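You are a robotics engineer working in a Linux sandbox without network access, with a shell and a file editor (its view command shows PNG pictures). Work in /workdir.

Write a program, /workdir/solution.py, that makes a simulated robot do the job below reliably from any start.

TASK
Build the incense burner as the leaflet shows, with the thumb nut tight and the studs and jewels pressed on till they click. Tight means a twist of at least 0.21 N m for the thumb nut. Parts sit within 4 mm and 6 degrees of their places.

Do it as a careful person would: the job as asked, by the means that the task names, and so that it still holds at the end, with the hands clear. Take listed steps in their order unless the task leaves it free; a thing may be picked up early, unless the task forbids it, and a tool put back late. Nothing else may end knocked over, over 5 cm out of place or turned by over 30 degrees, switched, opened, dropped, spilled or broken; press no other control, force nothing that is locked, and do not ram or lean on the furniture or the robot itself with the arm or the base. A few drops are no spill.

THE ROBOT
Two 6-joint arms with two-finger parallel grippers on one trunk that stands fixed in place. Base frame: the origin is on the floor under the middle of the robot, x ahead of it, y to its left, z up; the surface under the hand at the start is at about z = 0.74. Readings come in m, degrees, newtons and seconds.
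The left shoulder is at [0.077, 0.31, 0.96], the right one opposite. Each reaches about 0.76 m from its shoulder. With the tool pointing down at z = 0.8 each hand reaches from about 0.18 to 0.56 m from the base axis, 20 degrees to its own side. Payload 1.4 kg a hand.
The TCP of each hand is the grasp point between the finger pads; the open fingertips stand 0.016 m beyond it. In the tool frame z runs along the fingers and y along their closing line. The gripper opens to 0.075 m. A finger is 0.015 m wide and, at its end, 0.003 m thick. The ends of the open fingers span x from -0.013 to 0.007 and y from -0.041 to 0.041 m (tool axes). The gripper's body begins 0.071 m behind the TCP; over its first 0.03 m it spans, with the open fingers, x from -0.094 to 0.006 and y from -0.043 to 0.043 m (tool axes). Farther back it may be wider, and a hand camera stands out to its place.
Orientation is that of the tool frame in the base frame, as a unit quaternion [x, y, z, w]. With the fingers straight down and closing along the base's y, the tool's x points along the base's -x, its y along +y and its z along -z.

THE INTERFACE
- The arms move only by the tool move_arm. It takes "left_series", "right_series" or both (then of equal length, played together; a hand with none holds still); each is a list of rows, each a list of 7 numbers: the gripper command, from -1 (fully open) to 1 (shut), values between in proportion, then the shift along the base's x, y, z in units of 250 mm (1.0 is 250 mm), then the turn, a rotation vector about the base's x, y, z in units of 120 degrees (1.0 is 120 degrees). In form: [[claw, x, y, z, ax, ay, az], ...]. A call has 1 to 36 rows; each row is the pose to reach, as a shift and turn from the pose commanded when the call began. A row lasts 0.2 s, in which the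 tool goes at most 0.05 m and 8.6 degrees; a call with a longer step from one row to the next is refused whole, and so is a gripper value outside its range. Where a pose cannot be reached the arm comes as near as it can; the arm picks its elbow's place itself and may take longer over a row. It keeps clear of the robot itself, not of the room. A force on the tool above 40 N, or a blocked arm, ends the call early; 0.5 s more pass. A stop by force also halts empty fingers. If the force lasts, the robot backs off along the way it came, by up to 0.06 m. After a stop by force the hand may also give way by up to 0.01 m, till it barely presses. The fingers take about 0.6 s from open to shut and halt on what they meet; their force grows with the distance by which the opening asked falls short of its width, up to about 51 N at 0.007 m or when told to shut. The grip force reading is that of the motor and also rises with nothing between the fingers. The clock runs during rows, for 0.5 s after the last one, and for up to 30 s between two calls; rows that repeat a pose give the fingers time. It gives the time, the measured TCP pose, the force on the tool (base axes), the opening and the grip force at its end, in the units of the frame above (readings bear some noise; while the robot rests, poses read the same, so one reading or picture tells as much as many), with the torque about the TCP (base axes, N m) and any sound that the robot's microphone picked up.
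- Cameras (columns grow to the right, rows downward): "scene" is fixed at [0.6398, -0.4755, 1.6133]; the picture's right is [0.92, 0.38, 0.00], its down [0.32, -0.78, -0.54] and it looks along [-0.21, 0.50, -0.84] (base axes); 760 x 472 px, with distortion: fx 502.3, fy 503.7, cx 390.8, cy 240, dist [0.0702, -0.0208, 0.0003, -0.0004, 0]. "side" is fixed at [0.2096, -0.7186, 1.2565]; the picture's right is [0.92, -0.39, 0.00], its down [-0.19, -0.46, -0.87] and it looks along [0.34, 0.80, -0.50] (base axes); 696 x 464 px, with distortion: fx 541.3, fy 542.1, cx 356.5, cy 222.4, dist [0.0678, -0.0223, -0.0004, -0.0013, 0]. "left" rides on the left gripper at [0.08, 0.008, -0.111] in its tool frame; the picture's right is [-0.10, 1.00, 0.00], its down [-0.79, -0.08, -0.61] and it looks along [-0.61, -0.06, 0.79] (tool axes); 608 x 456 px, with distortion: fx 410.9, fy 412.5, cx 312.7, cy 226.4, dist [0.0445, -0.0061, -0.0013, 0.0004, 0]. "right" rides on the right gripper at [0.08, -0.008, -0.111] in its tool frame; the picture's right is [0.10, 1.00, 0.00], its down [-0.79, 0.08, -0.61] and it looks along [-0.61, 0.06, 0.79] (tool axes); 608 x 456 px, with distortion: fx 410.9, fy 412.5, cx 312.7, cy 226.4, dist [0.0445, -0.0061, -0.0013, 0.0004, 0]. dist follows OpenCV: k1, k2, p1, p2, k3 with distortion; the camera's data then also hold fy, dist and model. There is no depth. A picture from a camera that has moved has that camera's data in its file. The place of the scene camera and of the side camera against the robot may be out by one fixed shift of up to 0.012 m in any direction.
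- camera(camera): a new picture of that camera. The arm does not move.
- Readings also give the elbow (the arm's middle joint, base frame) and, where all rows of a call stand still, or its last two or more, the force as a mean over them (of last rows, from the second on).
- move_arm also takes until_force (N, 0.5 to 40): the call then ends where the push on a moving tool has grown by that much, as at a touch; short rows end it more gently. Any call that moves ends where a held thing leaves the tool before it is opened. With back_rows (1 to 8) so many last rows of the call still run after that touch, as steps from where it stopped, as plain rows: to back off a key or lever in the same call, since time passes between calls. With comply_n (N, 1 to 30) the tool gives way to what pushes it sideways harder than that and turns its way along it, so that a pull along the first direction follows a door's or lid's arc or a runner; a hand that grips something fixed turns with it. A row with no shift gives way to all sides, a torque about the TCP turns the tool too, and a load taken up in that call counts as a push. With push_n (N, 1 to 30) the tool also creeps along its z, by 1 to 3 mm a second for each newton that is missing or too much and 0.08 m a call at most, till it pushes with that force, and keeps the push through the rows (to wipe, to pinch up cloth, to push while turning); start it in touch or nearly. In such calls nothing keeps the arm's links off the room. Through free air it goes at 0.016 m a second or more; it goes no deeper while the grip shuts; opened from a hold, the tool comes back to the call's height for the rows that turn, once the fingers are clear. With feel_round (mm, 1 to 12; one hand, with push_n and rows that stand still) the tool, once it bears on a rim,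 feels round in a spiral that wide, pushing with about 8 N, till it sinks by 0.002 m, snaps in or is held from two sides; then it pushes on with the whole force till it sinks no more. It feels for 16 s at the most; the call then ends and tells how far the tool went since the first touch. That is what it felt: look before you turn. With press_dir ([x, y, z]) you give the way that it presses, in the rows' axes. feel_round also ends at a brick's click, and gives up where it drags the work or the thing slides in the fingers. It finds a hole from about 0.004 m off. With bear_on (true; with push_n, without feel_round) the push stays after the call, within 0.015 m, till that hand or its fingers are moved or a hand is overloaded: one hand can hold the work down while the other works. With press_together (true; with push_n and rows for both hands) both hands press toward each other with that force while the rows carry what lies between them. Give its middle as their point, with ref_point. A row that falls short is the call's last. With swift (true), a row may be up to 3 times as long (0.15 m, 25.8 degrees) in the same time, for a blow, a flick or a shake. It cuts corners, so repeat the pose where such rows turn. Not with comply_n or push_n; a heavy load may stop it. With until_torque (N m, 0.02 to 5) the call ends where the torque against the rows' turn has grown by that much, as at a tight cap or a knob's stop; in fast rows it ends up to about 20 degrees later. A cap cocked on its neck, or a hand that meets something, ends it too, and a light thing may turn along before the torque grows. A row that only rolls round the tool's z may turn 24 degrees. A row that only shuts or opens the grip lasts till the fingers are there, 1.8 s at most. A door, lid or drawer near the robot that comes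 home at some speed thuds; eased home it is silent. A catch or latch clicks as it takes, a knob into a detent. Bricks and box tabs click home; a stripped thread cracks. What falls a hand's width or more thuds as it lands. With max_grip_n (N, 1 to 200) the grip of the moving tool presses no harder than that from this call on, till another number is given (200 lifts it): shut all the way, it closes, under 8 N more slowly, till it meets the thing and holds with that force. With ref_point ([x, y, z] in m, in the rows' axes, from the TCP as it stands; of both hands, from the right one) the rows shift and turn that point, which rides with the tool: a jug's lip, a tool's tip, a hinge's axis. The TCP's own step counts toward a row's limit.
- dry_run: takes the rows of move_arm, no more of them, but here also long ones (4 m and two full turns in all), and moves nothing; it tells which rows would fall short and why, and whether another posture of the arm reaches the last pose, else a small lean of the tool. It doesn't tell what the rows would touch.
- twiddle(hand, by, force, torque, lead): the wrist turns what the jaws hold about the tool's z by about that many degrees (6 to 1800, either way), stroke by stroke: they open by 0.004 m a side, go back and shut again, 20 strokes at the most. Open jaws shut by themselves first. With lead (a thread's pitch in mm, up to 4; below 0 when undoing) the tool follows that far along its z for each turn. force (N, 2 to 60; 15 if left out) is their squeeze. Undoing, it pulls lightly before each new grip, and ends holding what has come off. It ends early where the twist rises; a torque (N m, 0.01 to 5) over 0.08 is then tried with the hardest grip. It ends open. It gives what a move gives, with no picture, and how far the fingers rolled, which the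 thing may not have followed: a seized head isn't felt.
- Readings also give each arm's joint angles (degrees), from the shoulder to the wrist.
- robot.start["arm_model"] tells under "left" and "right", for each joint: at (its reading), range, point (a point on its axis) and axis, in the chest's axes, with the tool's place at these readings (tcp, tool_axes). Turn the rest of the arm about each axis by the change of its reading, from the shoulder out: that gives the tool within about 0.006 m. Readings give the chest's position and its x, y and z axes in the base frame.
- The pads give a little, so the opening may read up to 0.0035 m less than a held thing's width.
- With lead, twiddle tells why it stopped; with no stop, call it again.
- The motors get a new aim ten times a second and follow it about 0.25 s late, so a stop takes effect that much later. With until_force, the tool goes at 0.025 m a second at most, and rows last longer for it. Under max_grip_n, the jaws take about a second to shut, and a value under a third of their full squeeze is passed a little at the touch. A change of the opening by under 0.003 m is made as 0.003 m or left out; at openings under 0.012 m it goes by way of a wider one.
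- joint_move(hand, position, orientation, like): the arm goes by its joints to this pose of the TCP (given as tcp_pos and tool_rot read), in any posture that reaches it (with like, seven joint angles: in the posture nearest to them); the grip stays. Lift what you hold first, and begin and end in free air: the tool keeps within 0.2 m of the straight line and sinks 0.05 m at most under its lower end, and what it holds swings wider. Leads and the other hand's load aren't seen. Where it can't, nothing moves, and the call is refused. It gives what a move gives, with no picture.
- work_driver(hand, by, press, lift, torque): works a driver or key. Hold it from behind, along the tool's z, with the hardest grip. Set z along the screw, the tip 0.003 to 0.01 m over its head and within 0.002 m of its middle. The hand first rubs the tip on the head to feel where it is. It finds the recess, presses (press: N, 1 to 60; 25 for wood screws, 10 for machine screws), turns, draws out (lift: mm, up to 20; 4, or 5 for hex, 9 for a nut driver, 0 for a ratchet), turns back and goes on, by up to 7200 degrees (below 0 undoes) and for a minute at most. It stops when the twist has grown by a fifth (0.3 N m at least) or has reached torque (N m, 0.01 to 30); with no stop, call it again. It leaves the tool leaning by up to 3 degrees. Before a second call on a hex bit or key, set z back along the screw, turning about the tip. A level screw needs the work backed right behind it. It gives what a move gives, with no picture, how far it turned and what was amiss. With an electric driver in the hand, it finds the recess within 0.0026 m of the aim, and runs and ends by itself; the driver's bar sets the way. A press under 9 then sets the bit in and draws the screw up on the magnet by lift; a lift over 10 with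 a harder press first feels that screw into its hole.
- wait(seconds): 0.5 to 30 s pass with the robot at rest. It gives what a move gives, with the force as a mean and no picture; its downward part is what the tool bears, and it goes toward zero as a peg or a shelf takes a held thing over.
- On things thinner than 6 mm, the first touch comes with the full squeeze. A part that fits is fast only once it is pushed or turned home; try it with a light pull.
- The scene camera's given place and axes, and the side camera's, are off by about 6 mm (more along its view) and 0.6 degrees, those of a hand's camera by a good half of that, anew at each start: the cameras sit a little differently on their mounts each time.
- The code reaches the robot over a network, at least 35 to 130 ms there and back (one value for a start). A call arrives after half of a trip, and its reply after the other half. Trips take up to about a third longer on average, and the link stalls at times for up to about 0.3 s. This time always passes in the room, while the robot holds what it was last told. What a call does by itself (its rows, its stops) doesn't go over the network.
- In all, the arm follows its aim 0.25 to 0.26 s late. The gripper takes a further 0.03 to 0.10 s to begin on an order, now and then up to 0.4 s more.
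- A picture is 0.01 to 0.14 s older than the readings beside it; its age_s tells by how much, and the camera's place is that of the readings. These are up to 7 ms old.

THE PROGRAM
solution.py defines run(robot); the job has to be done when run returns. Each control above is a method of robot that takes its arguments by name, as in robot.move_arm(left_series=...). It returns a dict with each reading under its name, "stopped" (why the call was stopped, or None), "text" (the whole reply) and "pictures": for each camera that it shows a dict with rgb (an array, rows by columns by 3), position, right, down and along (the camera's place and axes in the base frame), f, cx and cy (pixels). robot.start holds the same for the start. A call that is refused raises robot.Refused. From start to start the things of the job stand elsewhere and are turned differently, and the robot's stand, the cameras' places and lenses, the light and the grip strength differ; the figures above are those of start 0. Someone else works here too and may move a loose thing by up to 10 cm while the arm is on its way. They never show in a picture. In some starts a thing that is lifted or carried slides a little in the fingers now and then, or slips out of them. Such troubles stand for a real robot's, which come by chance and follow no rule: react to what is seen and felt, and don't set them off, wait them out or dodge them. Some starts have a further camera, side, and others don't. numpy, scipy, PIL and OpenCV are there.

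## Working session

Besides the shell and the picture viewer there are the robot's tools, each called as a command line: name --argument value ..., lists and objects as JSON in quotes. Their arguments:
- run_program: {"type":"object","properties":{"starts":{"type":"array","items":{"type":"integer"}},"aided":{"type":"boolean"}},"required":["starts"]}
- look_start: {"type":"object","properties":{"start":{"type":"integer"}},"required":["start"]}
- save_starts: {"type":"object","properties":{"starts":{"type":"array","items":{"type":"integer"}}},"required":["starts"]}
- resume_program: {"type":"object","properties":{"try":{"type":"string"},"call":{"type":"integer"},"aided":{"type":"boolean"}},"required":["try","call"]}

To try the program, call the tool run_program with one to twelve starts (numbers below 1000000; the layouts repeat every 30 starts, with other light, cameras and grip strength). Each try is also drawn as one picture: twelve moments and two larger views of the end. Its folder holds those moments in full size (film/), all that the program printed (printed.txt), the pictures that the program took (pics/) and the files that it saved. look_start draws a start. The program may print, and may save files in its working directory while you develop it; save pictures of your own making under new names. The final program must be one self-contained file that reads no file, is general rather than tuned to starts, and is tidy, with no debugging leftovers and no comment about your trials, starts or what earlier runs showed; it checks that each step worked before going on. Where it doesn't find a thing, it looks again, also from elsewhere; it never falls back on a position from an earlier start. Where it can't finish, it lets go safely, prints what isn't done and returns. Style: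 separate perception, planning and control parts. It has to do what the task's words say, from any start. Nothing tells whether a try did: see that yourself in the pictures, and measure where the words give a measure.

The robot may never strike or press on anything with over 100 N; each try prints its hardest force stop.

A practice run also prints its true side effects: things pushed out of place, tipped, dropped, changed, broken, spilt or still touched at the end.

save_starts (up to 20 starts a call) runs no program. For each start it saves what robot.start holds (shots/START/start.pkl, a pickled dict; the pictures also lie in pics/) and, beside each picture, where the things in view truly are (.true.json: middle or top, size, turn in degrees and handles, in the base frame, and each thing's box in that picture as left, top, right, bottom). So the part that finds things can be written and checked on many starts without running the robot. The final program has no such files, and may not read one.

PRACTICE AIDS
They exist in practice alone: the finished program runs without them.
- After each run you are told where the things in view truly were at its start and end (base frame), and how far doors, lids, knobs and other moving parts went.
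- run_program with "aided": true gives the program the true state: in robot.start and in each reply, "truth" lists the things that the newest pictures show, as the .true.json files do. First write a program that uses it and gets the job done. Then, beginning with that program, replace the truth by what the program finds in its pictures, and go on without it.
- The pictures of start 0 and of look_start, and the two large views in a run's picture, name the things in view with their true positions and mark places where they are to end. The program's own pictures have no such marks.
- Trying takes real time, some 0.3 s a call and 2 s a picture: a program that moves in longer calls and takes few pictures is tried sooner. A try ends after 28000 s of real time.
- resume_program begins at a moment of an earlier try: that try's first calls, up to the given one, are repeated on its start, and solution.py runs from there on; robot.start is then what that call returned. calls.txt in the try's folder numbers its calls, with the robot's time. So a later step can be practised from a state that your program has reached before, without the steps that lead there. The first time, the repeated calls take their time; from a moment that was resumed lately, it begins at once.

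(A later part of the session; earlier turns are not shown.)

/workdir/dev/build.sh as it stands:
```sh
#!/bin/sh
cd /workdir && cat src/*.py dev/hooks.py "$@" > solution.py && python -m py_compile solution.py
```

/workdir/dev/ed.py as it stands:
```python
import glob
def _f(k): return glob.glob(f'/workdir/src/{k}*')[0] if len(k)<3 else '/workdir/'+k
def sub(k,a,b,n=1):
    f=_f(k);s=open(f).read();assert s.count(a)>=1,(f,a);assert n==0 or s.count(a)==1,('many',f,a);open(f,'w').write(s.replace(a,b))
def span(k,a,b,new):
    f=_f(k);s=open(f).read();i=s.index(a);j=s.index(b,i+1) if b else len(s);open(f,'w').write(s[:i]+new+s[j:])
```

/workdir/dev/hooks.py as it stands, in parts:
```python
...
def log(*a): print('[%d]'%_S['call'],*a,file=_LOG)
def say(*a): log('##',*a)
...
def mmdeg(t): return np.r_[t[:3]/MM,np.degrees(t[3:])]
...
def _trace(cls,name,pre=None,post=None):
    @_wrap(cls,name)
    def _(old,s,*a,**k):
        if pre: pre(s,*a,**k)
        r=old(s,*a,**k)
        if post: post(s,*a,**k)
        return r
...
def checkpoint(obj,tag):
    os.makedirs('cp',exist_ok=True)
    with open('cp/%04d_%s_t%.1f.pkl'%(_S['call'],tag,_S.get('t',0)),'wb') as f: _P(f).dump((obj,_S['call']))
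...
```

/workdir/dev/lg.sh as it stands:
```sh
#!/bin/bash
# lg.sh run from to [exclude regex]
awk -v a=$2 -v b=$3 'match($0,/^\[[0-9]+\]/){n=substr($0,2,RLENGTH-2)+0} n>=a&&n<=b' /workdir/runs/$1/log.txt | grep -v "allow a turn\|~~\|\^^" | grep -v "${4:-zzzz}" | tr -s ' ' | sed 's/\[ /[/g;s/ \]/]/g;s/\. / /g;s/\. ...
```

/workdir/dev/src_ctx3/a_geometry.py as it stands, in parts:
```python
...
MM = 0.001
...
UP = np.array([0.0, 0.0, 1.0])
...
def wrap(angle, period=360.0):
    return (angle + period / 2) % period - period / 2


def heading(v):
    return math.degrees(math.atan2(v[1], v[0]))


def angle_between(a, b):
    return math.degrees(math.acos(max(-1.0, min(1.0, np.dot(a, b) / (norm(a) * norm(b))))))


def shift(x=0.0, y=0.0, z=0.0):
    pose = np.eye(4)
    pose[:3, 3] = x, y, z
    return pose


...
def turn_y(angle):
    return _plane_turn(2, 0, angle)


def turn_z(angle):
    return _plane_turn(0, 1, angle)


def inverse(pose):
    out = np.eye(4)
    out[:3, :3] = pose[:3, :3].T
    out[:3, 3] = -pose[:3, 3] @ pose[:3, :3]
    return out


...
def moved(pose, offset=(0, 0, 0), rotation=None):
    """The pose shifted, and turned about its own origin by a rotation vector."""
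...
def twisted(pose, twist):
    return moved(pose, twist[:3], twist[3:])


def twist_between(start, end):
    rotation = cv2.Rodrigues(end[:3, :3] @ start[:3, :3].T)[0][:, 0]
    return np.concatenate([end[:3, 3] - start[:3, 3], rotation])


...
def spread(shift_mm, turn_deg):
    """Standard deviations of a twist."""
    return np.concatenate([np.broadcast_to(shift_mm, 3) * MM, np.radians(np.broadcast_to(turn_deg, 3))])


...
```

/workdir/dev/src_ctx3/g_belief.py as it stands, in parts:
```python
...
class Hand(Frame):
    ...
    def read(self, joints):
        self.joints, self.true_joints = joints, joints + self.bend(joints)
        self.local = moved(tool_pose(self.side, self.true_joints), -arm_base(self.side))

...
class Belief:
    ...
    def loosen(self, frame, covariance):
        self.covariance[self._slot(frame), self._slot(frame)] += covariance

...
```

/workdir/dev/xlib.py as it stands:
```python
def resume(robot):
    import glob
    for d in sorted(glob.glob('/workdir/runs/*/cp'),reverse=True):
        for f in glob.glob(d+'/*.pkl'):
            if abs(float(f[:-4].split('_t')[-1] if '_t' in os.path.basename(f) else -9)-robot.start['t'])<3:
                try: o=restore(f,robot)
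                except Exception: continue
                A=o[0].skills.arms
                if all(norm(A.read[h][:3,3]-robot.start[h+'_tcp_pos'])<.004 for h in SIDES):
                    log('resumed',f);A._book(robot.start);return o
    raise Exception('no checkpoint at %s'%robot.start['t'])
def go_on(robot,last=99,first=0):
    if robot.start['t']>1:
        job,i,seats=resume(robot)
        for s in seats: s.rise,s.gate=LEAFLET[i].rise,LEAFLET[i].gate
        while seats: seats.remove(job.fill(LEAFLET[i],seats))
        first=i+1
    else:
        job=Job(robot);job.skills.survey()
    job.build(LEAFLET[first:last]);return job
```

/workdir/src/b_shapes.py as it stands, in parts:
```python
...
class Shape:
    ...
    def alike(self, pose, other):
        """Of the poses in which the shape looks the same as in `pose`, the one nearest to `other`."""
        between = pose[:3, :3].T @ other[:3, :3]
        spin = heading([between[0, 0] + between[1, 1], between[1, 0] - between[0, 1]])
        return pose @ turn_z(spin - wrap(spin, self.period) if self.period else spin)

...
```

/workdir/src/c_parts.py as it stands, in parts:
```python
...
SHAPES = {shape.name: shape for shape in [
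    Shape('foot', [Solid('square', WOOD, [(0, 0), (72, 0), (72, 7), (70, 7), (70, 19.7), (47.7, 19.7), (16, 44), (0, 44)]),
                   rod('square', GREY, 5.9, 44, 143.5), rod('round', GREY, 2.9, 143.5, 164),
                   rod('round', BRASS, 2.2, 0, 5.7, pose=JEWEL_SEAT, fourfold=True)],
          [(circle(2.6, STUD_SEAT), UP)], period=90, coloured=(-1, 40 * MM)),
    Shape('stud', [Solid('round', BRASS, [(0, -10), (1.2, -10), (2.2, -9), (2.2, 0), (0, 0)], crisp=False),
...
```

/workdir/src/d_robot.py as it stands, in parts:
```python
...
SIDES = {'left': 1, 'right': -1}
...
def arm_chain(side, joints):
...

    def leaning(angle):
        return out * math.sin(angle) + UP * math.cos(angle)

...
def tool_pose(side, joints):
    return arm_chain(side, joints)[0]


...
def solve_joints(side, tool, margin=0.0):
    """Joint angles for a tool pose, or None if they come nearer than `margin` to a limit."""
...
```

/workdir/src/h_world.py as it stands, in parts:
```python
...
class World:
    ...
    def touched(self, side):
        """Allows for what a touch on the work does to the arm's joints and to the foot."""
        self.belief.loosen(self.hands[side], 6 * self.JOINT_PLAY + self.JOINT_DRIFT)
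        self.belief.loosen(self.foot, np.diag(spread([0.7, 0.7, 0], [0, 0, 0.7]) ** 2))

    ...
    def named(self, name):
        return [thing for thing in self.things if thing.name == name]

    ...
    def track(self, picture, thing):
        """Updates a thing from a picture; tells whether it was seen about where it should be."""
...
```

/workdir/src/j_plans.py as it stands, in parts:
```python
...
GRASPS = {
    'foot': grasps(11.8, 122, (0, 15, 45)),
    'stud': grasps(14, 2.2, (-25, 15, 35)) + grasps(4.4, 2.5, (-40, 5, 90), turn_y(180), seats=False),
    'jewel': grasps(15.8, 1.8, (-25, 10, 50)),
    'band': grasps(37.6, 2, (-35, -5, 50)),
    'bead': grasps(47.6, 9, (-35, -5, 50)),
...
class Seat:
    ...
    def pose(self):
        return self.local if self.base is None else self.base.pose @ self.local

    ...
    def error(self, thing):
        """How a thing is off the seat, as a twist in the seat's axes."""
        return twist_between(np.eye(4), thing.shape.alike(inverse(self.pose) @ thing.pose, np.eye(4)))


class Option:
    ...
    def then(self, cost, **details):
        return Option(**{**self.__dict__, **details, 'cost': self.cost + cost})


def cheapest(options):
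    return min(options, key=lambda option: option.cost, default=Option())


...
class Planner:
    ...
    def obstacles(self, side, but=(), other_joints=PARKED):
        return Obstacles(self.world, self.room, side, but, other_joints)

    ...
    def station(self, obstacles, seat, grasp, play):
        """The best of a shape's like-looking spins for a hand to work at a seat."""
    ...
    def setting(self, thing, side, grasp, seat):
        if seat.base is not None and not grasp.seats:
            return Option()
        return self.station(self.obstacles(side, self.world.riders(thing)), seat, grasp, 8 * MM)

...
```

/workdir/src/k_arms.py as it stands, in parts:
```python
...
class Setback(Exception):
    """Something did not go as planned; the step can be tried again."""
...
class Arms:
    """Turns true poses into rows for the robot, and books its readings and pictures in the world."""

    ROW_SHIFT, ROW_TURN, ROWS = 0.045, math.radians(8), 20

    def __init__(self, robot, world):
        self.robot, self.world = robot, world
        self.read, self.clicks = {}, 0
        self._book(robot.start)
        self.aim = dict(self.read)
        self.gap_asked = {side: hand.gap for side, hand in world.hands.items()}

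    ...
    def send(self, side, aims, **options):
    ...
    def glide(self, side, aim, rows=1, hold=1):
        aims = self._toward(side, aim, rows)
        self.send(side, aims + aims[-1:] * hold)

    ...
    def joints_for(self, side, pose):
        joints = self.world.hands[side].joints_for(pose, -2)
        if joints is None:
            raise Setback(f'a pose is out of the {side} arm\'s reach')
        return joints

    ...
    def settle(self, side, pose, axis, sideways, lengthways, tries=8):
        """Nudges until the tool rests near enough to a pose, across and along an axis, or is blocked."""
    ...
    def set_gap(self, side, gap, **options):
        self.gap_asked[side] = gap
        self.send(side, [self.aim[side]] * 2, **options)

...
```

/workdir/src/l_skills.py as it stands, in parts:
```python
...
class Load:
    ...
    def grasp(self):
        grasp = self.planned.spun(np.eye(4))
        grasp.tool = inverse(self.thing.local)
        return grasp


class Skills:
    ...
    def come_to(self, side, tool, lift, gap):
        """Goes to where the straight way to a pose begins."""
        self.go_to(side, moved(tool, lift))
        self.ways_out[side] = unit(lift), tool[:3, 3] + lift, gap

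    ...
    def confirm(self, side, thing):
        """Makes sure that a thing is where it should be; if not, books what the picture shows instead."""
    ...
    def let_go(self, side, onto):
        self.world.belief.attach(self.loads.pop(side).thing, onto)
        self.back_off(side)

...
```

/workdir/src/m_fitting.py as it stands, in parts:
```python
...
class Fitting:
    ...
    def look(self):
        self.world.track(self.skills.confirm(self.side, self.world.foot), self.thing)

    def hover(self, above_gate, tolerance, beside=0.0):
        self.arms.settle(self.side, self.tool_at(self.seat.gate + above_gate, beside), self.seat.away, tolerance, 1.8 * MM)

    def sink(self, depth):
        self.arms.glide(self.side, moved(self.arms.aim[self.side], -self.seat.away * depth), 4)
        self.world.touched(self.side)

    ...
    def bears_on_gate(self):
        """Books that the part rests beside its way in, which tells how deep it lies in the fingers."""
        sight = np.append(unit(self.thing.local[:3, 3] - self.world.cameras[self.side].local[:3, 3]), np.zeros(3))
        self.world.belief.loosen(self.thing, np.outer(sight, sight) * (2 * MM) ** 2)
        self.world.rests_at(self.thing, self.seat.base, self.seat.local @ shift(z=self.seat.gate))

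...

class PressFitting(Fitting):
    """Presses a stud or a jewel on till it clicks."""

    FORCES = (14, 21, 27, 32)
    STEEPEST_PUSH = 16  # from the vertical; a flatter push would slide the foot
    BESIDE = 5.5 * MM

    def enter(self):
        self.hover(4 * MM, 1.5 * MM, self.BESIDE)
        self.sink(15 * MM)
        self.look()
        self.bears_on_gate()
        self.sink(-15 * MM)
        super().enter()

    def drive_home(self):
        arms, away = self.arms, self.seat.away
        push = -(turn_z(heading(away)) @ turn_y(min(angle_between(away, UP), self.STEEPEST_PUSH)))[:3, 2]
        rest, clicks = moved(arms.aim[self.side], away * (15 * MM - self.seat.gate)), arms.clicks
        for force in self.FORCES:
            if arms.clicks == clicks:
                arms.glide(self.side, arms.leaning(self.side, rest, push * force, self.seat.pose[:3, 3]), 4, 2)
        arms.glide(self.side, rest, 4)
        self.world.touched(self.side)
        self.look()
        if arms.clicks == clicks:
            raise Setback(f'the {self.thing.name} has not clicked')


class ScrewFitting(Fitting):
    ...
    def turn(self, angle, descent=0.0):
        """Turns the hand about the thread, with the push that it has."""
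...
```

```bash
cd /workdir
cd dev && python - <<'E'
from ed import *
span('m',"class PressFitting(",None,'''class FineFitting(Fitting):
    """For small parts: first touches down beside the way in, to learn how the part lies in the fingers."""

    BESIDE = 5 * MM

    def enter(self):
        self.hover(4 * MM, 1.2 * MM, self.BESIDE)
        self.sink(14 * MM)
        self.look()
        self.bears_on_gate()
        self.sink(-15 * MM)
        super().enter()


class PressFitting(FineFitting):
    """Presses a stud or a jewel on till it clicks."""

    FORCES = (14, 21, 27, 32)
    STEEPEST_PUSH = 16  # from the vertical; a flatter push would slide the foot

    def drive_home(self):
        arms, away = self.arms, self.seat.away
        push = -(turn_z(heading(away)) @ turn_y(min(angle_between(away, UP), self.STEEPEST_PUSH)))[:3, 2]
        rest, clicks = moved(arms.aim[self.side], away * (13 * MM - self.seat.gate)), arms.clicks
        for force in self.FORCES:
            if arms.clicks == clicks:
                arms.glide(self.side, arms.leaning(self.side, rest, push * force, self.seat.pose[:3, 3]), 4, 2)
        arms.glide(self.side, rest, 4)
        self.world.touched(self.side)
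        self.look()
        if arms.clicks == clicks:
            raise Setback(f'the {self.thing.name} has not clicked')


class ScrewFitting(FineFitting):
    """Sets the thumb nut on the rod and turns it until the thread has it."""

    def enter(self):
        self.arms.turn(self.side, self.seat.pose, Tightening.HALF_STROKE)
        self.setting.spin = SHAPES['nut'].alike(np.eye(4), inverse(self.seat.pose) @ self.thing.pose)
        self.look()
        super().enter()

    def drive_home(self):
        self.arms.turn(self.side, self.seat.pose, -2 * Tightening.HALF_STROKE)
        self.sink(-6 * MM)


class Tightening:
    """Runs the thumb nut down stroke by stroke and tightens it, bearing on it so that the foot stays put."""

    HALF_STROKE = 90
    STROKES = 24
    SEATING_TWIST, FINAL_TWIST = 0.12, 0.36
    RUNNING_PUSH, FINAL_PUSH = 6.0, 18.0

    def __init__(self, skills, nut, seat):
        self.skills, self.world, self.arms, self.nut, self.seat = skills, skills.world, skills.arms, nut, seat
        planner, self.grasp = skills.planner, GRASPS['nut'][0]
        self.station = cheapest(planner.station(planner.obstacles(side, [nut]), seat, self.grasp, 10 * MM).then(0, side=side)
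                                for side in SIDES)
        if not self.station:
            raise Setback('no hand reaches the nut')
        self.side = self.station.side

    @property
    def twist(self):
        return self.arms.reply[f'{self.side}_wrist_torque'][2]

    def grip(self):
        """Winds the open hand back and takes hold of the nut; gives the aim at which it pushes nowhere."""
        arms, side, nut, hand = self.arms, self.side, self.nut, self.world.hands[self.side]
        arms.turn(side, self.seat.pose, self.HALF_STROKE + hand.joints[5])
        self.world.touched(side)
        self.world.belief.loosen(nut, np.diag(spread([0, 0, 0.6], 0) ** 2))
        self.world.track(self.skills.confirm(side, self.world.foot), nut)
        upright = self.seat.pose @ shift(z=self.seat.error(nut)[2])
        tool = nut.shape.alike(upright, hand.pose @ inverse(self.grasp.tool)) @ self.grasp.tool
        arms.settle(side, tool, UP, 1.5 * MM, 1.8 * MM)
        arms.set_gap(side, 0.0)
        return arms.aim[side]

    def bear(self, force):
        self.arms.glide(self.side, self.arms.leaning(self.side, self.arms.aim[self.side], -UP * force, self.nut.middle), 3, 2)

    def stroke(self):
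        """Tells whether the nut met its seat."""
        self.bear(self.RUNNING_PUSH)
        try:
            self.arms.turn(self.side, self.seat.pose, -2 * self.HALF_STROKE, until_torque=self.SEATING_TWIST)
        except Setback:
            return True
        self.bear(-self.RUNNING_PUSH)
        return False

    def run(self):
        arms, side, opened = self.arms, self.side, self.grasp.opened(12 * MM)
        arms.gap_asked[side] = opened
        self.skills.come_to(side, self.station.tool, self.station.lift, opened)
        for _ in range(self.STROKES):
            self.grip()
            seated = self.stroke()
            arms.set_gap(side, opened)
            if seated:
                break


''')
sub('k','''    def leaning(''','''    def turn(self, side, axis, angle, **options):
        """Turns the tool about the z axis of a pose, as far as the arm allows, with the push that it has."""
        hand, postures = self.world.hands[side], []
        for each in np.linspace(0, angle, 2 + int(abs(angle) / 7)):
            joints = hand.joints_for(axis @ turn_z(each) @ inverse(axis) @ hand.pose, 3)
            if joints is None and postures:
                break
            postures.append(hand.joints if joints is None else joints)
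        lead = twist_between(tool_pose(side, postures[0]), self.aim[side])
        self.send(side, [twisted(tool_pose(side, joints), lead) for joints in postures[1:] + postures[-1:]], **options)

    def leaning(''')
sub('k',"math.radians(8), 20","math.radians(8), 18")
E
cd .. && cat > dev/x5.py <<'E'
def _tq(s,side,*a,**k): log('      torque',s.reply[side+'_wrist_torque'],'F',s.reply[side+'_force'],'lag',mmdeg(twist_between(s.read[side],s.aim[side])),'roll %.0f'%s.world.hands[side].joints[5])
_trace(Arms,'turn',None,_tq)
_trace(Tightening,'grip',None,lambda s:say('nut',mmdeg(s.seat.error(s.nut)),'foot yaw %.1f'%heading(s.world.foot.pose[:3,0])))
def experiment(robot):
    job,f=resume(robot);k=job.skills;A=k.arms;w=k.world;side=f.side
    f.sink(-5*MM);k.let_go(side,w.foot)
    T=Tightening(k,f.thing,f.seat);T.run()
    T.grip();checkpoint((job,T),'nutseated');_tq(A,side);T.bear(25);_tq(A,side)
    for i in range(16):
        A.turn(side,T.seat.pose,-3)
    w.belief.loosen(w.foot,np.diag(spread([1,1,0],[0,0,10])**2));k.look(side,w.foot);say(heading(w.foot.pose[:3,0]))
E
dev/build.sh dev/xlib.py dev/x5.py
```

```text
(no output)
```

resume_program --try "016_start44" --call 278

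```text
start 44: the program ran to its end; ended at 666 s after 143 calls; force stops 0; side effects: bu nut is still touched; picture: runs/017_start44/film.png
truly, at the start (base frame, m): burner foot middle [0.5, 0.068, 0.822], turned -90.0 degrees; brass band middle [0.549, 0.289, 0.745], turned -155.0 degrees; turned bead middle [0.319, 0.404, 0.756], turned 169.0 degrees; brass band middle [0.417, 0.266, 0.745], turned 1.0 degrees; flared neck middle [0.359, 0.162, 0.752], turned 53.0 degrees; square capital middle [0.499, 0.47, 0.753], turned 12.0 degrees; thick washer middle [0.489, 0.205, 0.743], turned -5.0 degrees; burner body middle [0.608, -0.087, 0.79], turned -84.0 degrees; brass liner middle [0.503, -0.324, 0.758], turned 79.0 degrees; iron grate middle [0.636, -0.22, 0.75], turned -148.0 degrees; pierced lid middle [0.488, -0.092, 0.766], turned -95.0 degrees; thumb nut middle [0.518, 0.378, 0.747], turned 53.0 degrees; brass corner stud middle [0.469, -0.209, 0.749], turned -178.0 degrees; red jewel middle [0.388, -0.015, 0.746], turned -27.0 degrees; brass corner stud middle [0.653, 0.092, 0.749], turned 51.0 degrees; red jewel middle [0.606, 0.073, 0.746], turned -5.0 degrees
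truly, at the end (base frame, m): burner foot middle [0.329, 0.092, 0.822], turned -89.0 degrees; brass band middle [0.329, 0.091, 0.789], turned 61.0 degrees; square capital middle [0.329, 0.092, 0.873], turned -6.0 degrees; thick washer middle [0.329, 0.093, 0.888], turned -47.0 degrees; burner body middle [0.608, -0.087, 0.79], turned -84.0 degrees; brass liner middle [0.503, -0.324, 0.758], turned 79.0 degrees; iron grate middle [0.636, -0.22, 0.75], turned -148.0 degrees; pierced lid middle [0.488, -0.092, 0.766], turned -95.0 degrees; thumb nut middle [0.329, 0.092, 0.899], turned 41.0 degrees; brass corner stud middle [0.469, -0.209, 0.749], turned -178.0 degrees; red jewel middle [0.388, -0.015, 0.746], turned -27.0 degrees; brass corner stud middle [0.653, 0.092, 0.749], turned 51.0 degrees; red jewel middle [0.606, 0.073, 0.746], turned -5.0 degrees; brass corner stud middle [0.528, -0.174, 0.749], turned -38.0 degrees; red jewel middle [0.312, -0.029, 0.746], turned -13.0 degrees; brass corner stud middle [0.303, -0.159, 0.749], turned -36.0 degrees
```

```bash
cd /workdir && N=70 W=150 dev/lg.sh $(ls runs | tail -1) 0 999 "nudge\|  fit\|gap"
```

```text
[278] resumed /workdir/runs/016_start44/cp/0278_nutturned_t379.0.pkl
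[279] sink nut AT [-0.6 0.5 -7.4 -0.6 1 0] F [-0.2, -0.1, -0.6]
[284] torque [-0.01, 0.0, 0.01] F [-0.6, -1.2, 0.2] lag [-0.2 -0.1 -1.8 -0.6 -0.4 0.4] roll -83
[287] ## nut [-0.5 -0.8 6.5 -0.6 0.7 0] foot yaw 0.2
[287] lean [-0 -0 -6] F now [-0.1, -0.8, -0.5]
[290] torque [-0.29, -0.14, 0.03] F [-1.2, -1.5, 5.9] lag [-2.7 7.3 -14.9 2.8 1.2 -0.4] roll 82
[290] lean [0 0 6] F now [-1.2, -1.5, 5.9]
[294] torque [0.04, 0.0, 0.0] F [0.3, -0.5, 0.5] lag [0.1 0.9 -1.3 -1 -0.5 0.7] roll -76
[297] ## nut [-0.9 -1.1 6.2 -0.6 0.6 0] foot yaw 0.3
[297] lean [-0 -0 -6] F now [0.1, -0.5, -1.4]
[300] torque [-0.04, 0.14, 0.05] F [-1.3, -1.2, 6.8] lag [-1.2 8.3 -14.8 2.9 1 0.4] roll 90
[300] lean [0 0 6] F now [-1.3, -1.2, 6.8]
[304] torque [-0.02, -0.04, -0.05] F [-2.9, 2.0, -1.4] lag [1.7 0.8 -2.2 -0.8 -0.5 0.5] roll -76
[307] ## nut [-1.1 -1.2 6.1 -0.6 0.5 0] foot yaw 0.3
[307] lean [-0 -0 -6] F now [0.1, -1.2, -0.1]
[310] torque [0.15, 0.39, 0.07] F [1.5, -0.6, 6.6] lag [-2.3 6.9 -14.7 2.5 1.8 0.1] roll 89
[310] lean [0 0 6] F now [1.5, -0.6, 6.6]
[314] torque [0.0, 0.0, -0.01] F [0.9, -0.9, 0.3] lag [0.2 0.7 -1.7 -0.8 -0.6 0.6] roll -75
[317] ## nut [-1.2 -1.4 5.8 -0.6 0.4 0] foot yaw 0.4
[317] lean [-0 -0 -6] F now [-0.3, -0.4, 0.4]
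[320] torque [-0.23, -0.09, 0.02] F [-1.6, 0.0, 5.9] lag [-2.6 6.8 -15 2.5 1.2 -0.1] roll 90
[320] lean [0 0 6] F now [-1.6, 0.0, 5.9]
[324] torque [0.01, 0.01, -0.01] F [0.4, -0.8, 0.8] lag [1 0.2 -1.2 -0.9 -0.4 0.8] roll -76
[327] ## nut [-1.2 -1.4 5.3 -0.6 0.3 0] foot yaw 0.4
[327] lean [-0 -0 -6] F now [-0.2, -0.8, 0.5]
[330] torque [-0.01, 0.29, 0.06] F [0.8, -1.4, 7.5] lag [-2.3 6.5 -14.7 2.5 1.5 0.2] roll 90
[330] lean [0 0 6] F now [0.8, -1.4, 7.5]
[334] torque [0.0, -0.01, -0.06] F [1.2, -0.6, 0.8] lag [0.6 0.9 -1.9 -0.9 -0.5 0.5] roll -75
[337] ## nut [-1.3 -1.5 5 -0.5 0.3 -0] foot yaw 0.3
[337] lean [-0 -0 -6] F now [0.1, -1.1, 0.0]
[340] torque [0.19, 0.2, 0.11] F [-2.9, 0.0, 5.6] lag [-1.4 6.8 -14.3 2.7 1.2 0.7] roll 91
[340] lean [0 0 6] F now [-2.9, 0.0, 5.6]
[344] torque [0.0, 0.0, 0.01] F [1.1, -0.7, 0.0] lag [0.4 0.7 -1.3 -0.9 -0.5 0.6] roll -76
[347] ## nut [-1.3 -1.5 4.4 -0.5 0.2 0] foot yaw 0.3
[347] lean [-0 -0 -6] F now [-0.2, 0.3, 0.6]
[350] torque [-0.13, -0.1, 0.02] F [-0.6, -1.3, 7.7] lag [-1.2 6.5 -15.2 2.6 1.1 0.1] roll 89
[350] lean [0 0 6] F now [-0.6, -1.3, 7.7]
[354] torque [0.04, 0.03, -0.06] F [3.4, -1.9, 0.4] lag [1.2 0.3 -2.3 -0.5 -0.3 0.5] roll -76
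[357] ## nut [-1.4 -1.5 4.1 -0.5 0.2 -0] foot yaw 0.3
[357] lean [-0 -0 -6] F now [1.6, -0.7, -0.5]
[360] torque [-0.1, 0.24, -0.02] F [-0.4, -0.8, 6.9] lag [-1.9 5.8 -14.7 2.3 1.1 -0.1] roll 90
[360] lean [0 0 6] F now [-0.4, -0.8, 6.9]
[364] torque [0.0, 0.02, -0.01] F [0.7, -1.1, 0.0] lag [0.3 1.2 -1.3 -0.7 -0.3 0.4] roll -76
[367] ## nut [-1.3 -1.6 3.7 -0.5 0.2 0] foot yaw 0.3
[367] lean [-0 -0 -6] F now [0.5, -0.7, 0.3]
[370] torque [-0.06, 0.24, 0.06] F [1.6, -2.0, 6.0] lag [-2.1 5.5 -13.8 2.3 0.9 -0.2] roll 89
[370] lean [0 0 6] F now [1.6, -2.0, 6.0]
[374] torque [-0.03, -0.02, -0.02] F [-1.7, 1.8, -0.5] lag [0.8 0.8 -2.1 -0.8 -0.4 0.6] roll -76
[377] ## nut [-1.3 -1.6 3.1 -0.5 0.2 -0] foot yaw 0.3
[377] lean [-0 -0 -6] F now [1.6, -0.3, 0.2]
[380] torque [0.02, 0.31, 0.05] F [1.1, -2.7, 6.2] lag [-2.2 7 -14.4 2.7 1.2 0.2] roll 90
[380] lean [0 0 6] F now [1.1, -2.7, 6.2]
[384] torque [-0.02, -0.01, -0.02] F [0.7, -0.2, 0.3] lag [0.2 0.9 -2 -0.8 -0.2 0.5] roll -76
[387] ## nut [-1.4 -1.6 2.3 -0.5 0.1 0] foot yaw 0.3
[387] lean [-0 -0 -6] F now [0.5, 0.2, 0.2]
[390] torque [0.07, 0.21, 0.11] F [-0.4, -2.5, 7.1] lag [-1.1 7.5 -13.6 2.8 1.2 -0.4] roll 89
[390] lean [0 0 6] F now [-0.4, -2.5, 7.1]
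[394] torque [0.01, 0.01, 0.0] F [1.5, -0.9, 0.7] lag [0.2 0.8 -1.5 -0.7 -0.6 0.5] roll -75
[397] ## nut [-1.4 -1.6 1.8 -0.4 0.1 0] foot yaw 0.2
[397] lean [-0 -0 -6] F now [0.7, 0.8, -0.2]
[399] TEXT move_arm stopped in row 2 (left hand): the torque grew by the amount asked; the commanded pose is now the measured one ['stopped in row 2 (
[399] ## SETBACK the left arm was stopped (stopped in row 2 (left hand): the torque grew by the amount asked; the commanded pose is now the measured o
[401] torque [0.01, 0.02, 0.01] F [2.0, -1.3, 0.6] lag [0.2 -0.8 1.4 -0.5 -0.1 -0.3] roll -90
[403] ## nut [-1.4 -1.7 1.3 -0.4 0.1 -0] foot yaw 1.0
[403] torque [-0.14, -0.29, 0.0] F [0.2, -0.4, 0.1] lag [0.1 -1 1.4 -0.4 -0.2 -0.5] roll -90
[403] lean [-0 -0 -25] F now [0.2, -0.4, 0.1]
[404] torque [-0.05, -0.15, 0.0] F [-1.2, -1.6, 22.8] lag [-17.8 35 -47.9 11.2 5.3 -1] roll -90
[405] torque [-0.1, -0.02, 0.09] F [-1.7, -0.5, 23.3] lag [-17.9 35.3 -47.6 11.3 5.3 -1.8] roll -88
[406] torque [-0.03, -0.08, 0.11] F [-1.0, -1.6, 23.0] lag [-17.7 35.5 -47.9 11.2 5.1 -2] roll -85
[407] torque [-0.04, -0.05, 0.17] F [-0.3, -0.4, 23.6] lag [-17.5 35.7 -48 11.1 5.2 -2.5] roll -82
```

```bash
cd /workdir && N=70 W=150 dev/lg.sh $(ls runs | tail -1) 408 999 "nudge\|gap"; grep -h "fit left nut" runs/017_start44/log.txt | cut -c1-60 | tail -4;  python dev/v.py 4 017s44:285_nut,345_nut,395_nut,395
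```

```text
[408] torque [-0.07, -0.1, 0.13] F [-0.3, -0.8, 23.4] lag [-17.4 35.8 -47.6 11.3 5.1 -2.4] roll -79
[409] torque [-0.09, -0.14, 0.03] F [0.3, -1.3, 22.3] lag [-17.3 35.8 -47.3 11.4 5 -2.2] roll -76
[410] torque [-0.13, -0.13, 0.01] F [1.3, -2.0, 22.5] lag [-17.2 35.6 -46.5 11.3 5 -1.5] roll -73
[411] torque [-0.26, -0.04, -0.06] F [0.7, -0.3, 22.8] lag [-17.6 35.2 -46 11.4 5 -0.8] roll -69
[412] torque [-0.08, -0.05, 0.12] F [0.4, -1.9, 22.3] lag [-17.7 35.2 -46 11.4 5.2 -2.2] roll -67
[413] torque [-0.19, -0.11, 0.14] F [-0.1, -0.6, 23.1] lag [-17.3 36 -46 11.5 5.2 -3] roll -65
[414] torque [-0.17, -0.16, 0.14] F [-0.4, -1.6, 22.3] lag [-17.3 36.2 -45.8 11.5 5 -2.9] roll -62
[415] torque [-0.27, -0.06, 0.21] F [1.0, -2.0, 23.5] lag [-16.8 36.7 -45.6 11.4 5.2 -3] roll -60
[416] torque [-0.16, -0.08, 0.15] F [0.3, -1.7, 23.2] lag [-16.3 37.1 -45.5 11.6 5.1 -3.1] roll -57
[417] torque [-0.05, 0.12, 0.11] F [1.4, -3.9, 23.9] lag [-16.7 36.7 -45.5 11.6 5.4 -3.2] roll -54
[418] torque [0.04, 0.12, 0.14] F [0.6, -2.2, 22.5] lag [-16.4 36.7 -45.4 11.6 5.4 -3.7] roll -52
[419] torque [-0.03, 0.06, 0.19] F [1.0, -2.2, 22.3] lag [-16.3 36.7 -45.6 11.6 5.4 -3.8] roll -49
[420] torque [-0.03, 0.0, 0.23] F [0.5, -2.7, 23.6] lag [-16.6 36.7 -45.3 11.7 5.3 -3.6] roll -46
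[421] fit left foot n54 sup 0.75 surprise 3.1 [-5.3 4.8 -3.6 0.3 0.8 -0.5]
[421] ## 1.0252191181436123
[421] cpu 4
[375]     fit left nut n173 sup 0.74 surprise 1.2 [-0.2 -0.2
[385]     fit left nut n174 sup 0.74 surprise 1.4 [-0.2 -0.2
[395]     fit left nut n174 sup 0.76 surprise 1.4 [-0.4 -0.4
[402]     fit left nut n173 sup 0.71 surprise 1.5 [ 0.  -0.5
```

View /workdir/dev/v.png

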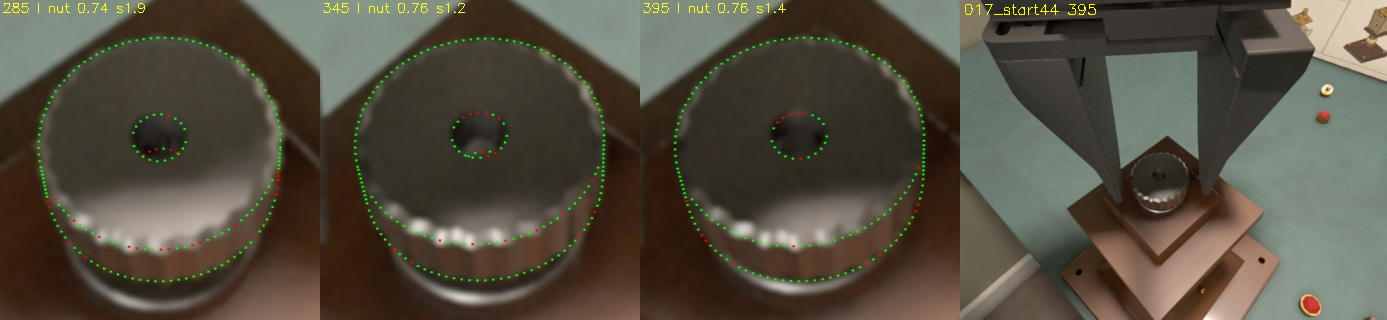

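```bash
cd /workdir && cat > dev/x5.py <<'E'
def _tq(s,side,*a,**k): log('      torque',s.reply[side+'_wrist_torque'][2],'F',s.reply[side+'_force'],'jointlag',solve_joints(side,s.aim[side],-30)-s.world.hands[side].joints,'roll %.0f'%s.world.hands[side].joints[5])
_trace(Arms,'turn',None,_tq)
def experiment(robot):
    job,T=resume(robot);k=job.skills;A=k.arms;w=k.world;side=T.side;cap=w.named('capital')[0]
    def see():
        w.belief.loosen(w.foot,np.diag(spread([1,1,0],[0,0,4])**2));w.belief.loosen(cap,np.diag(spread([.3,.3,0],[0,0,3])**2));w.belief.loosen(w.hands[side],np.eye(6)*.01**2)
        k.look(side,cap,w.foot);say('foot %.1f cap %.1f'%(heading(w.foot.pose[:3,0]),wrap(heading(cap.local[:3,0]),90)))
    see();T.bear(20);_tq(A,side);see()
    for i in range(27):
        A.turn(side,T.seat.pose,-6.5)
        if i%3==2: see()
E
dev/build.sh dev/xlib.py dev/x5.py
```

```text
(no output)
```

resume_program --try "017_start44" --call 403

```text
start 44: the program ran to its end; ended at 681 s after 39 calls; force stops 0; side effects: bu nut is still touched; picture: runs/018_start44/film.png
truly, at the start (base frame, m): burner foot middle [0.5, 0.068, 0.822], turned -90.0 degrees; brass band middle [0.549, 0.289, 0.745], turned -155.0 degrees; turned bead middle [0.319, 0.404, 0.756], turned 169.0 degrees; brass band middle [0.417, 0.266, 0.745], turned 1.0 degrees; flared neck middle [0.359, 0.162, 0.752], turned 53.0 degrees; square capital middle [0.499, 0.47, 0.753], turned 12.0 degrees; thick washer middle [0.489, 0.205, 0.743], turned -5.0 degrees; burner body middle [0.608, -0.087, 0.79], turned -84.0 degrees; brass liner middle [0.503, -0.324, 0.758], turned 79.0 degrees; iron grate middle [0.636, -0.22, 0.75], turned -148.0 degrees; pierced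 lid middle [0.488, -0.092, 0.766], turned -95.0 degrees; thumb nut middle [0.518, 0.378, 0.747], turned 53.0 degrees; brass corner stud middle [0.469, -0.209, 0.749], turned -178.0 degrees; red jewel middle [0.388, -0.015, 0.746], turned -27.0 degrees; brass corner stud middle [0.653, 0.092, 0.749], turned 51.0 degrees; red jewel middle [0.606, 0.073, 0.746], turned -5.0 degrees
truly, at the end (base frame, m): burner foot middle [0.337, 0.132, 0.822], turned -124.0 degrees; turned bead middle [0.336, 0.131, 0.81], turned 149.0 degrees; square capital middle [0.337, 0.132, 0.872], turned -40.0 degrees; thick washer middle [0.337, 0.132, 0.888], turned -85.0 degrees; burner body middle [0.608, -0.087, 0.79], turned -84.0 degrees; brass liner middle [0.503, -0.324, 0.758], turned 79.0 degrees; iron grate middle [0.636, -0.22, 0.75], turned -148.0 degrees; pierced lid middle [0.488, -0.092, 0.766], turned -95.0 degrees; thumb nut middle [0.337, 0.132, 0.899], turned -79.0 degrees; brass corner stud middle [0.469, -0.209, 0.749], turned -178.0 degrees; red jewel middle [0.388, -0.015, 0.746], turned -27.0 degrees; brass corner stud middle [0.653, 0.092, 0.749], turned 51.0 degrees; red jewel middle [0.606, 0.073, 0.746], turned -5.0 degrees; brass corner stud middle [0.528, -0.174, 0.749], turned -38.0 degrees; red jewel middle [0.312, -0.029, 0.746], turned -13.0 degrees; brass corner stud middle [0.303, -0.159, 0.749], turned -36.0 degrees
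```

```bash
cd /workdir && N=70 W=150 dev/lg.sh $(ls runs | tail -1) 0 999 "nudge\|  fit\|gap"
```

```text
[403] resumed /workdir/runs/017_start44/cp/0403_nutseated_t647.6.pkl
[404] ## foot 0.8 cap -5.3
[404] lean [-0 -0 -20] F now [-0.4, -0.7, 0.0]
[405] torque -0.01 F [-1.5, -0.7, 19.0] jointlag [0 4.4 3.5 0.4 5.4 0.3] roll -90
[406] ## foot 0.7 cap -5.3
[407] torque 0.14 F [-2.0, -0.2, 19.0] jointlag [-0 4.7 3.1 0.6 5.6 1.4] roll -84
[408] torque 0.13 F [-2.6, -0.9, 19.2] jointlag [-0.1 4.6 3.3 0.4 5.7 1.6] roll -78
[409] torque 0.15 F [0.3, -0.8, 20.2] jointlag [-0 4.9 3.1 0.6 5.7 2.3] roll -73
[410] ## foot 0.6 cap -6.1
[411] torque 0.1 F [1.2, -1.9, 20.7] jointlag [-0 4.8 3.2 0.6 5.7 2] roll -66
[412] torque -0.06 F [0.9, -1.6, 17.9] jointlag [-0.1 4.7 3.2 0.8 5.7 1.2] roll -59
[413] torque 0.11 F [-0.7, 1.2, 18.2] jointlag [-0.2 5.1 2.8 1.2 5.6 2.4] roll -54
[414] ## foot 0.4 cap -6.3
[415] torque 0.14 F [3.0, -2.2, 20.6] jointlag [-0.1 5 3 1.1 5.2 2.6] roll -48
[416] torque 0.22 F [-0.5, -0.9, 18.7] jointlag [-0.1 5 3.1 0.9 5.2 2.7] roll -43
[417] torque 0.2 F [-0.2, -1.7, 19.4] jointlag [-0.1 5.1 3.1 1.2 4.8 3] roll -37
[418] ## foot 0.4 cap -6.2
[419] torque 0.22 F [0.3, -2.6, 20.8] jointlag [-0.2 5.1 3.2 1.1 4.8 2.9] roll -31
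[420] torque 0.2 F [2.0, -2.4, 19.5] jointlag [-0.2 5 3.4 1 4.5 3.2] roll -25
[421] torque 0.26 F [1.6, -2.8, 20.3] jointlag [-0.1 5.2 3.3 1.2 4.2 3] roll -19
[422] ## foot 0.9 cap -6.4
[423] torque 0.26 F [0.5, -2.4, 19.1] jointlag [-0 5.4 3.1 1.4 3.9 3.2] roll -14
[424] torque 0.23 F [1.4, -2.6, 19.6] jointlag [0.1 5.4 3.3 1.3 3.6 3] roll -8
[425] torque 0.27 F [0.6, -4.3, 20.2] jointlag [0.1 5.3 3.4 1.3 3.4 3.2] roll -2
[426] ## foot 1.0 cap -6.4
[427] torque 0.27 F [1.2, -4.7, 20.3] jointlag [0.1 5.5 3.1 1.5 3.2 3.3] roll 4
[428] torque 0.25 F [0.4, -4.5, 19.4] jointlag [0.2 5.4 3.3 1.4 3 3.1] roll 10
[429] torque 0.29 F [0.0, -5.3, 21.1] jointlag [0.3 5.2 3.4 1.3 2.8 3.1] roll 16
[430] ## foot 1.2 cap -6.4
[431] torque 0.25 F [0.5, -2.9, 21.6] jointlag [0.4 5.2 3.5 1.3 2.6 3.4] roll 21
[432] torque 0.32 F [3.4, -5.3, 21.3] jointlag [0.5 5.1 3.4 1.3 2.3 3.4] roll 27
[433] torque 0.67 F [-0.1, -5.1, 21.4] jointlag [0.3 5 3.4 1.4 2.1 4.7] roll 32
[434] ## foot 1.2 cap -6.6
[435] torque 0.7 F [-0.5, -4.7, 22.0] jointlag [0.4 5.2 3.1 0.5 1.3 5.2] roll 37
[436] torque 0.61 F [-1.7, -4.1, 19.0] jointlag [0.3 5.2 2.6 -0.6 0.2 4.9] roll 43
[437] torque 0.65 F [-2.5, -3.0, 19.6] jointlag [0 4.9 2.6 -1.3 -0.5 5.1] roll 49
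[438] ## foot 1.2 cap -6.6
[439] torque 0.67 F [-1.7, -0.9, 17.1] jointlag [-0.1 4.8 2.2 -2.3 -1.3 5.4] roll 55
[440] torque 0.65 F [-0.2, -2.5, 17.9] jointlag [-0.1 4.4 2.3 -2.3 -2.8 5.1] roll 62
[441] torque 0.73 F [-0.6, -2.5, 18.8] jointlag [-0.4 4.3 2.1 -2.3 -3.4 5.4] roll 68
[442] ## foot 1.2 cap -6.6
[442] cpu 3
```

```bash
cd /workdir && grep -h "fit left capital" runs/017_start44/log.txt | tr -s ' ' | cut -c1-100;  H=260 python dev/v.py 4 017s44:285,325,365,375,385,395,402 018s44:434
```

```text
[285] fit left capital n145 sup 0.76 surprise 2.6 [ 0.4 0.7 -0.2 -0.5 0.1 -0.1]
[295] fit left capital n167 sup 0.58 surprise 1.3 [ 0.5 0.2 -0.3 -0.1 0.2 0.1]
[305] fit left capital n169 sup 0.65 surprise 1.4 [ 0.5 0.1 -0.3 -0.2 0.2 0. ]
[315] fit left capital n171 sup 0.64 surprise 0.8 [ 0.3 0. -0.3 -0.1 0.1 0. ]
[325] fit left capital n171 sup 0.59 surprise 1.2 [ 0.2 0.3 -0.3 -0.2 0.2 0.1]
[335] fit left capital n169 sup 0.63 surprise 1.2 [ 0.4 -0.1 -0.3 -0.1 0.2 0.1]
[345] fit left capital n169 sup 0.62 surprise 0.7 [ 0.1 0. -0.3 -0.1 0.1 0.1]
[355] fit left capital n169 sup 0.63 surprise 0.7 [-0. 0.1 -0.2 -0.1 0. 0. ]
[365] fit left capital n170 sup 0.61 surprise 1.1 [ 0.4 0. -0.2 -0.2 0.2 0. ]
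[375] fit left capital n170 sup 0.60 surprise 0.9 [ 0.2 -0.1 -0.3 -0. 0.1 0.1]
[385] fit left capital n168 sup 0.61 surprise 0.7 [ 0.2 0.1 -0.3 -0.1 0.1 0. ]
[395] fit left capital n170 sup 0.20 surprise 1.5 [ 0.3 -0.3 -0.2 0. 0. -0.2]
[402] fit left capital n134 sup 0.24 surprise 2.1 [-0.4 -0.2 -0.5 0. -0. -0.2]
```

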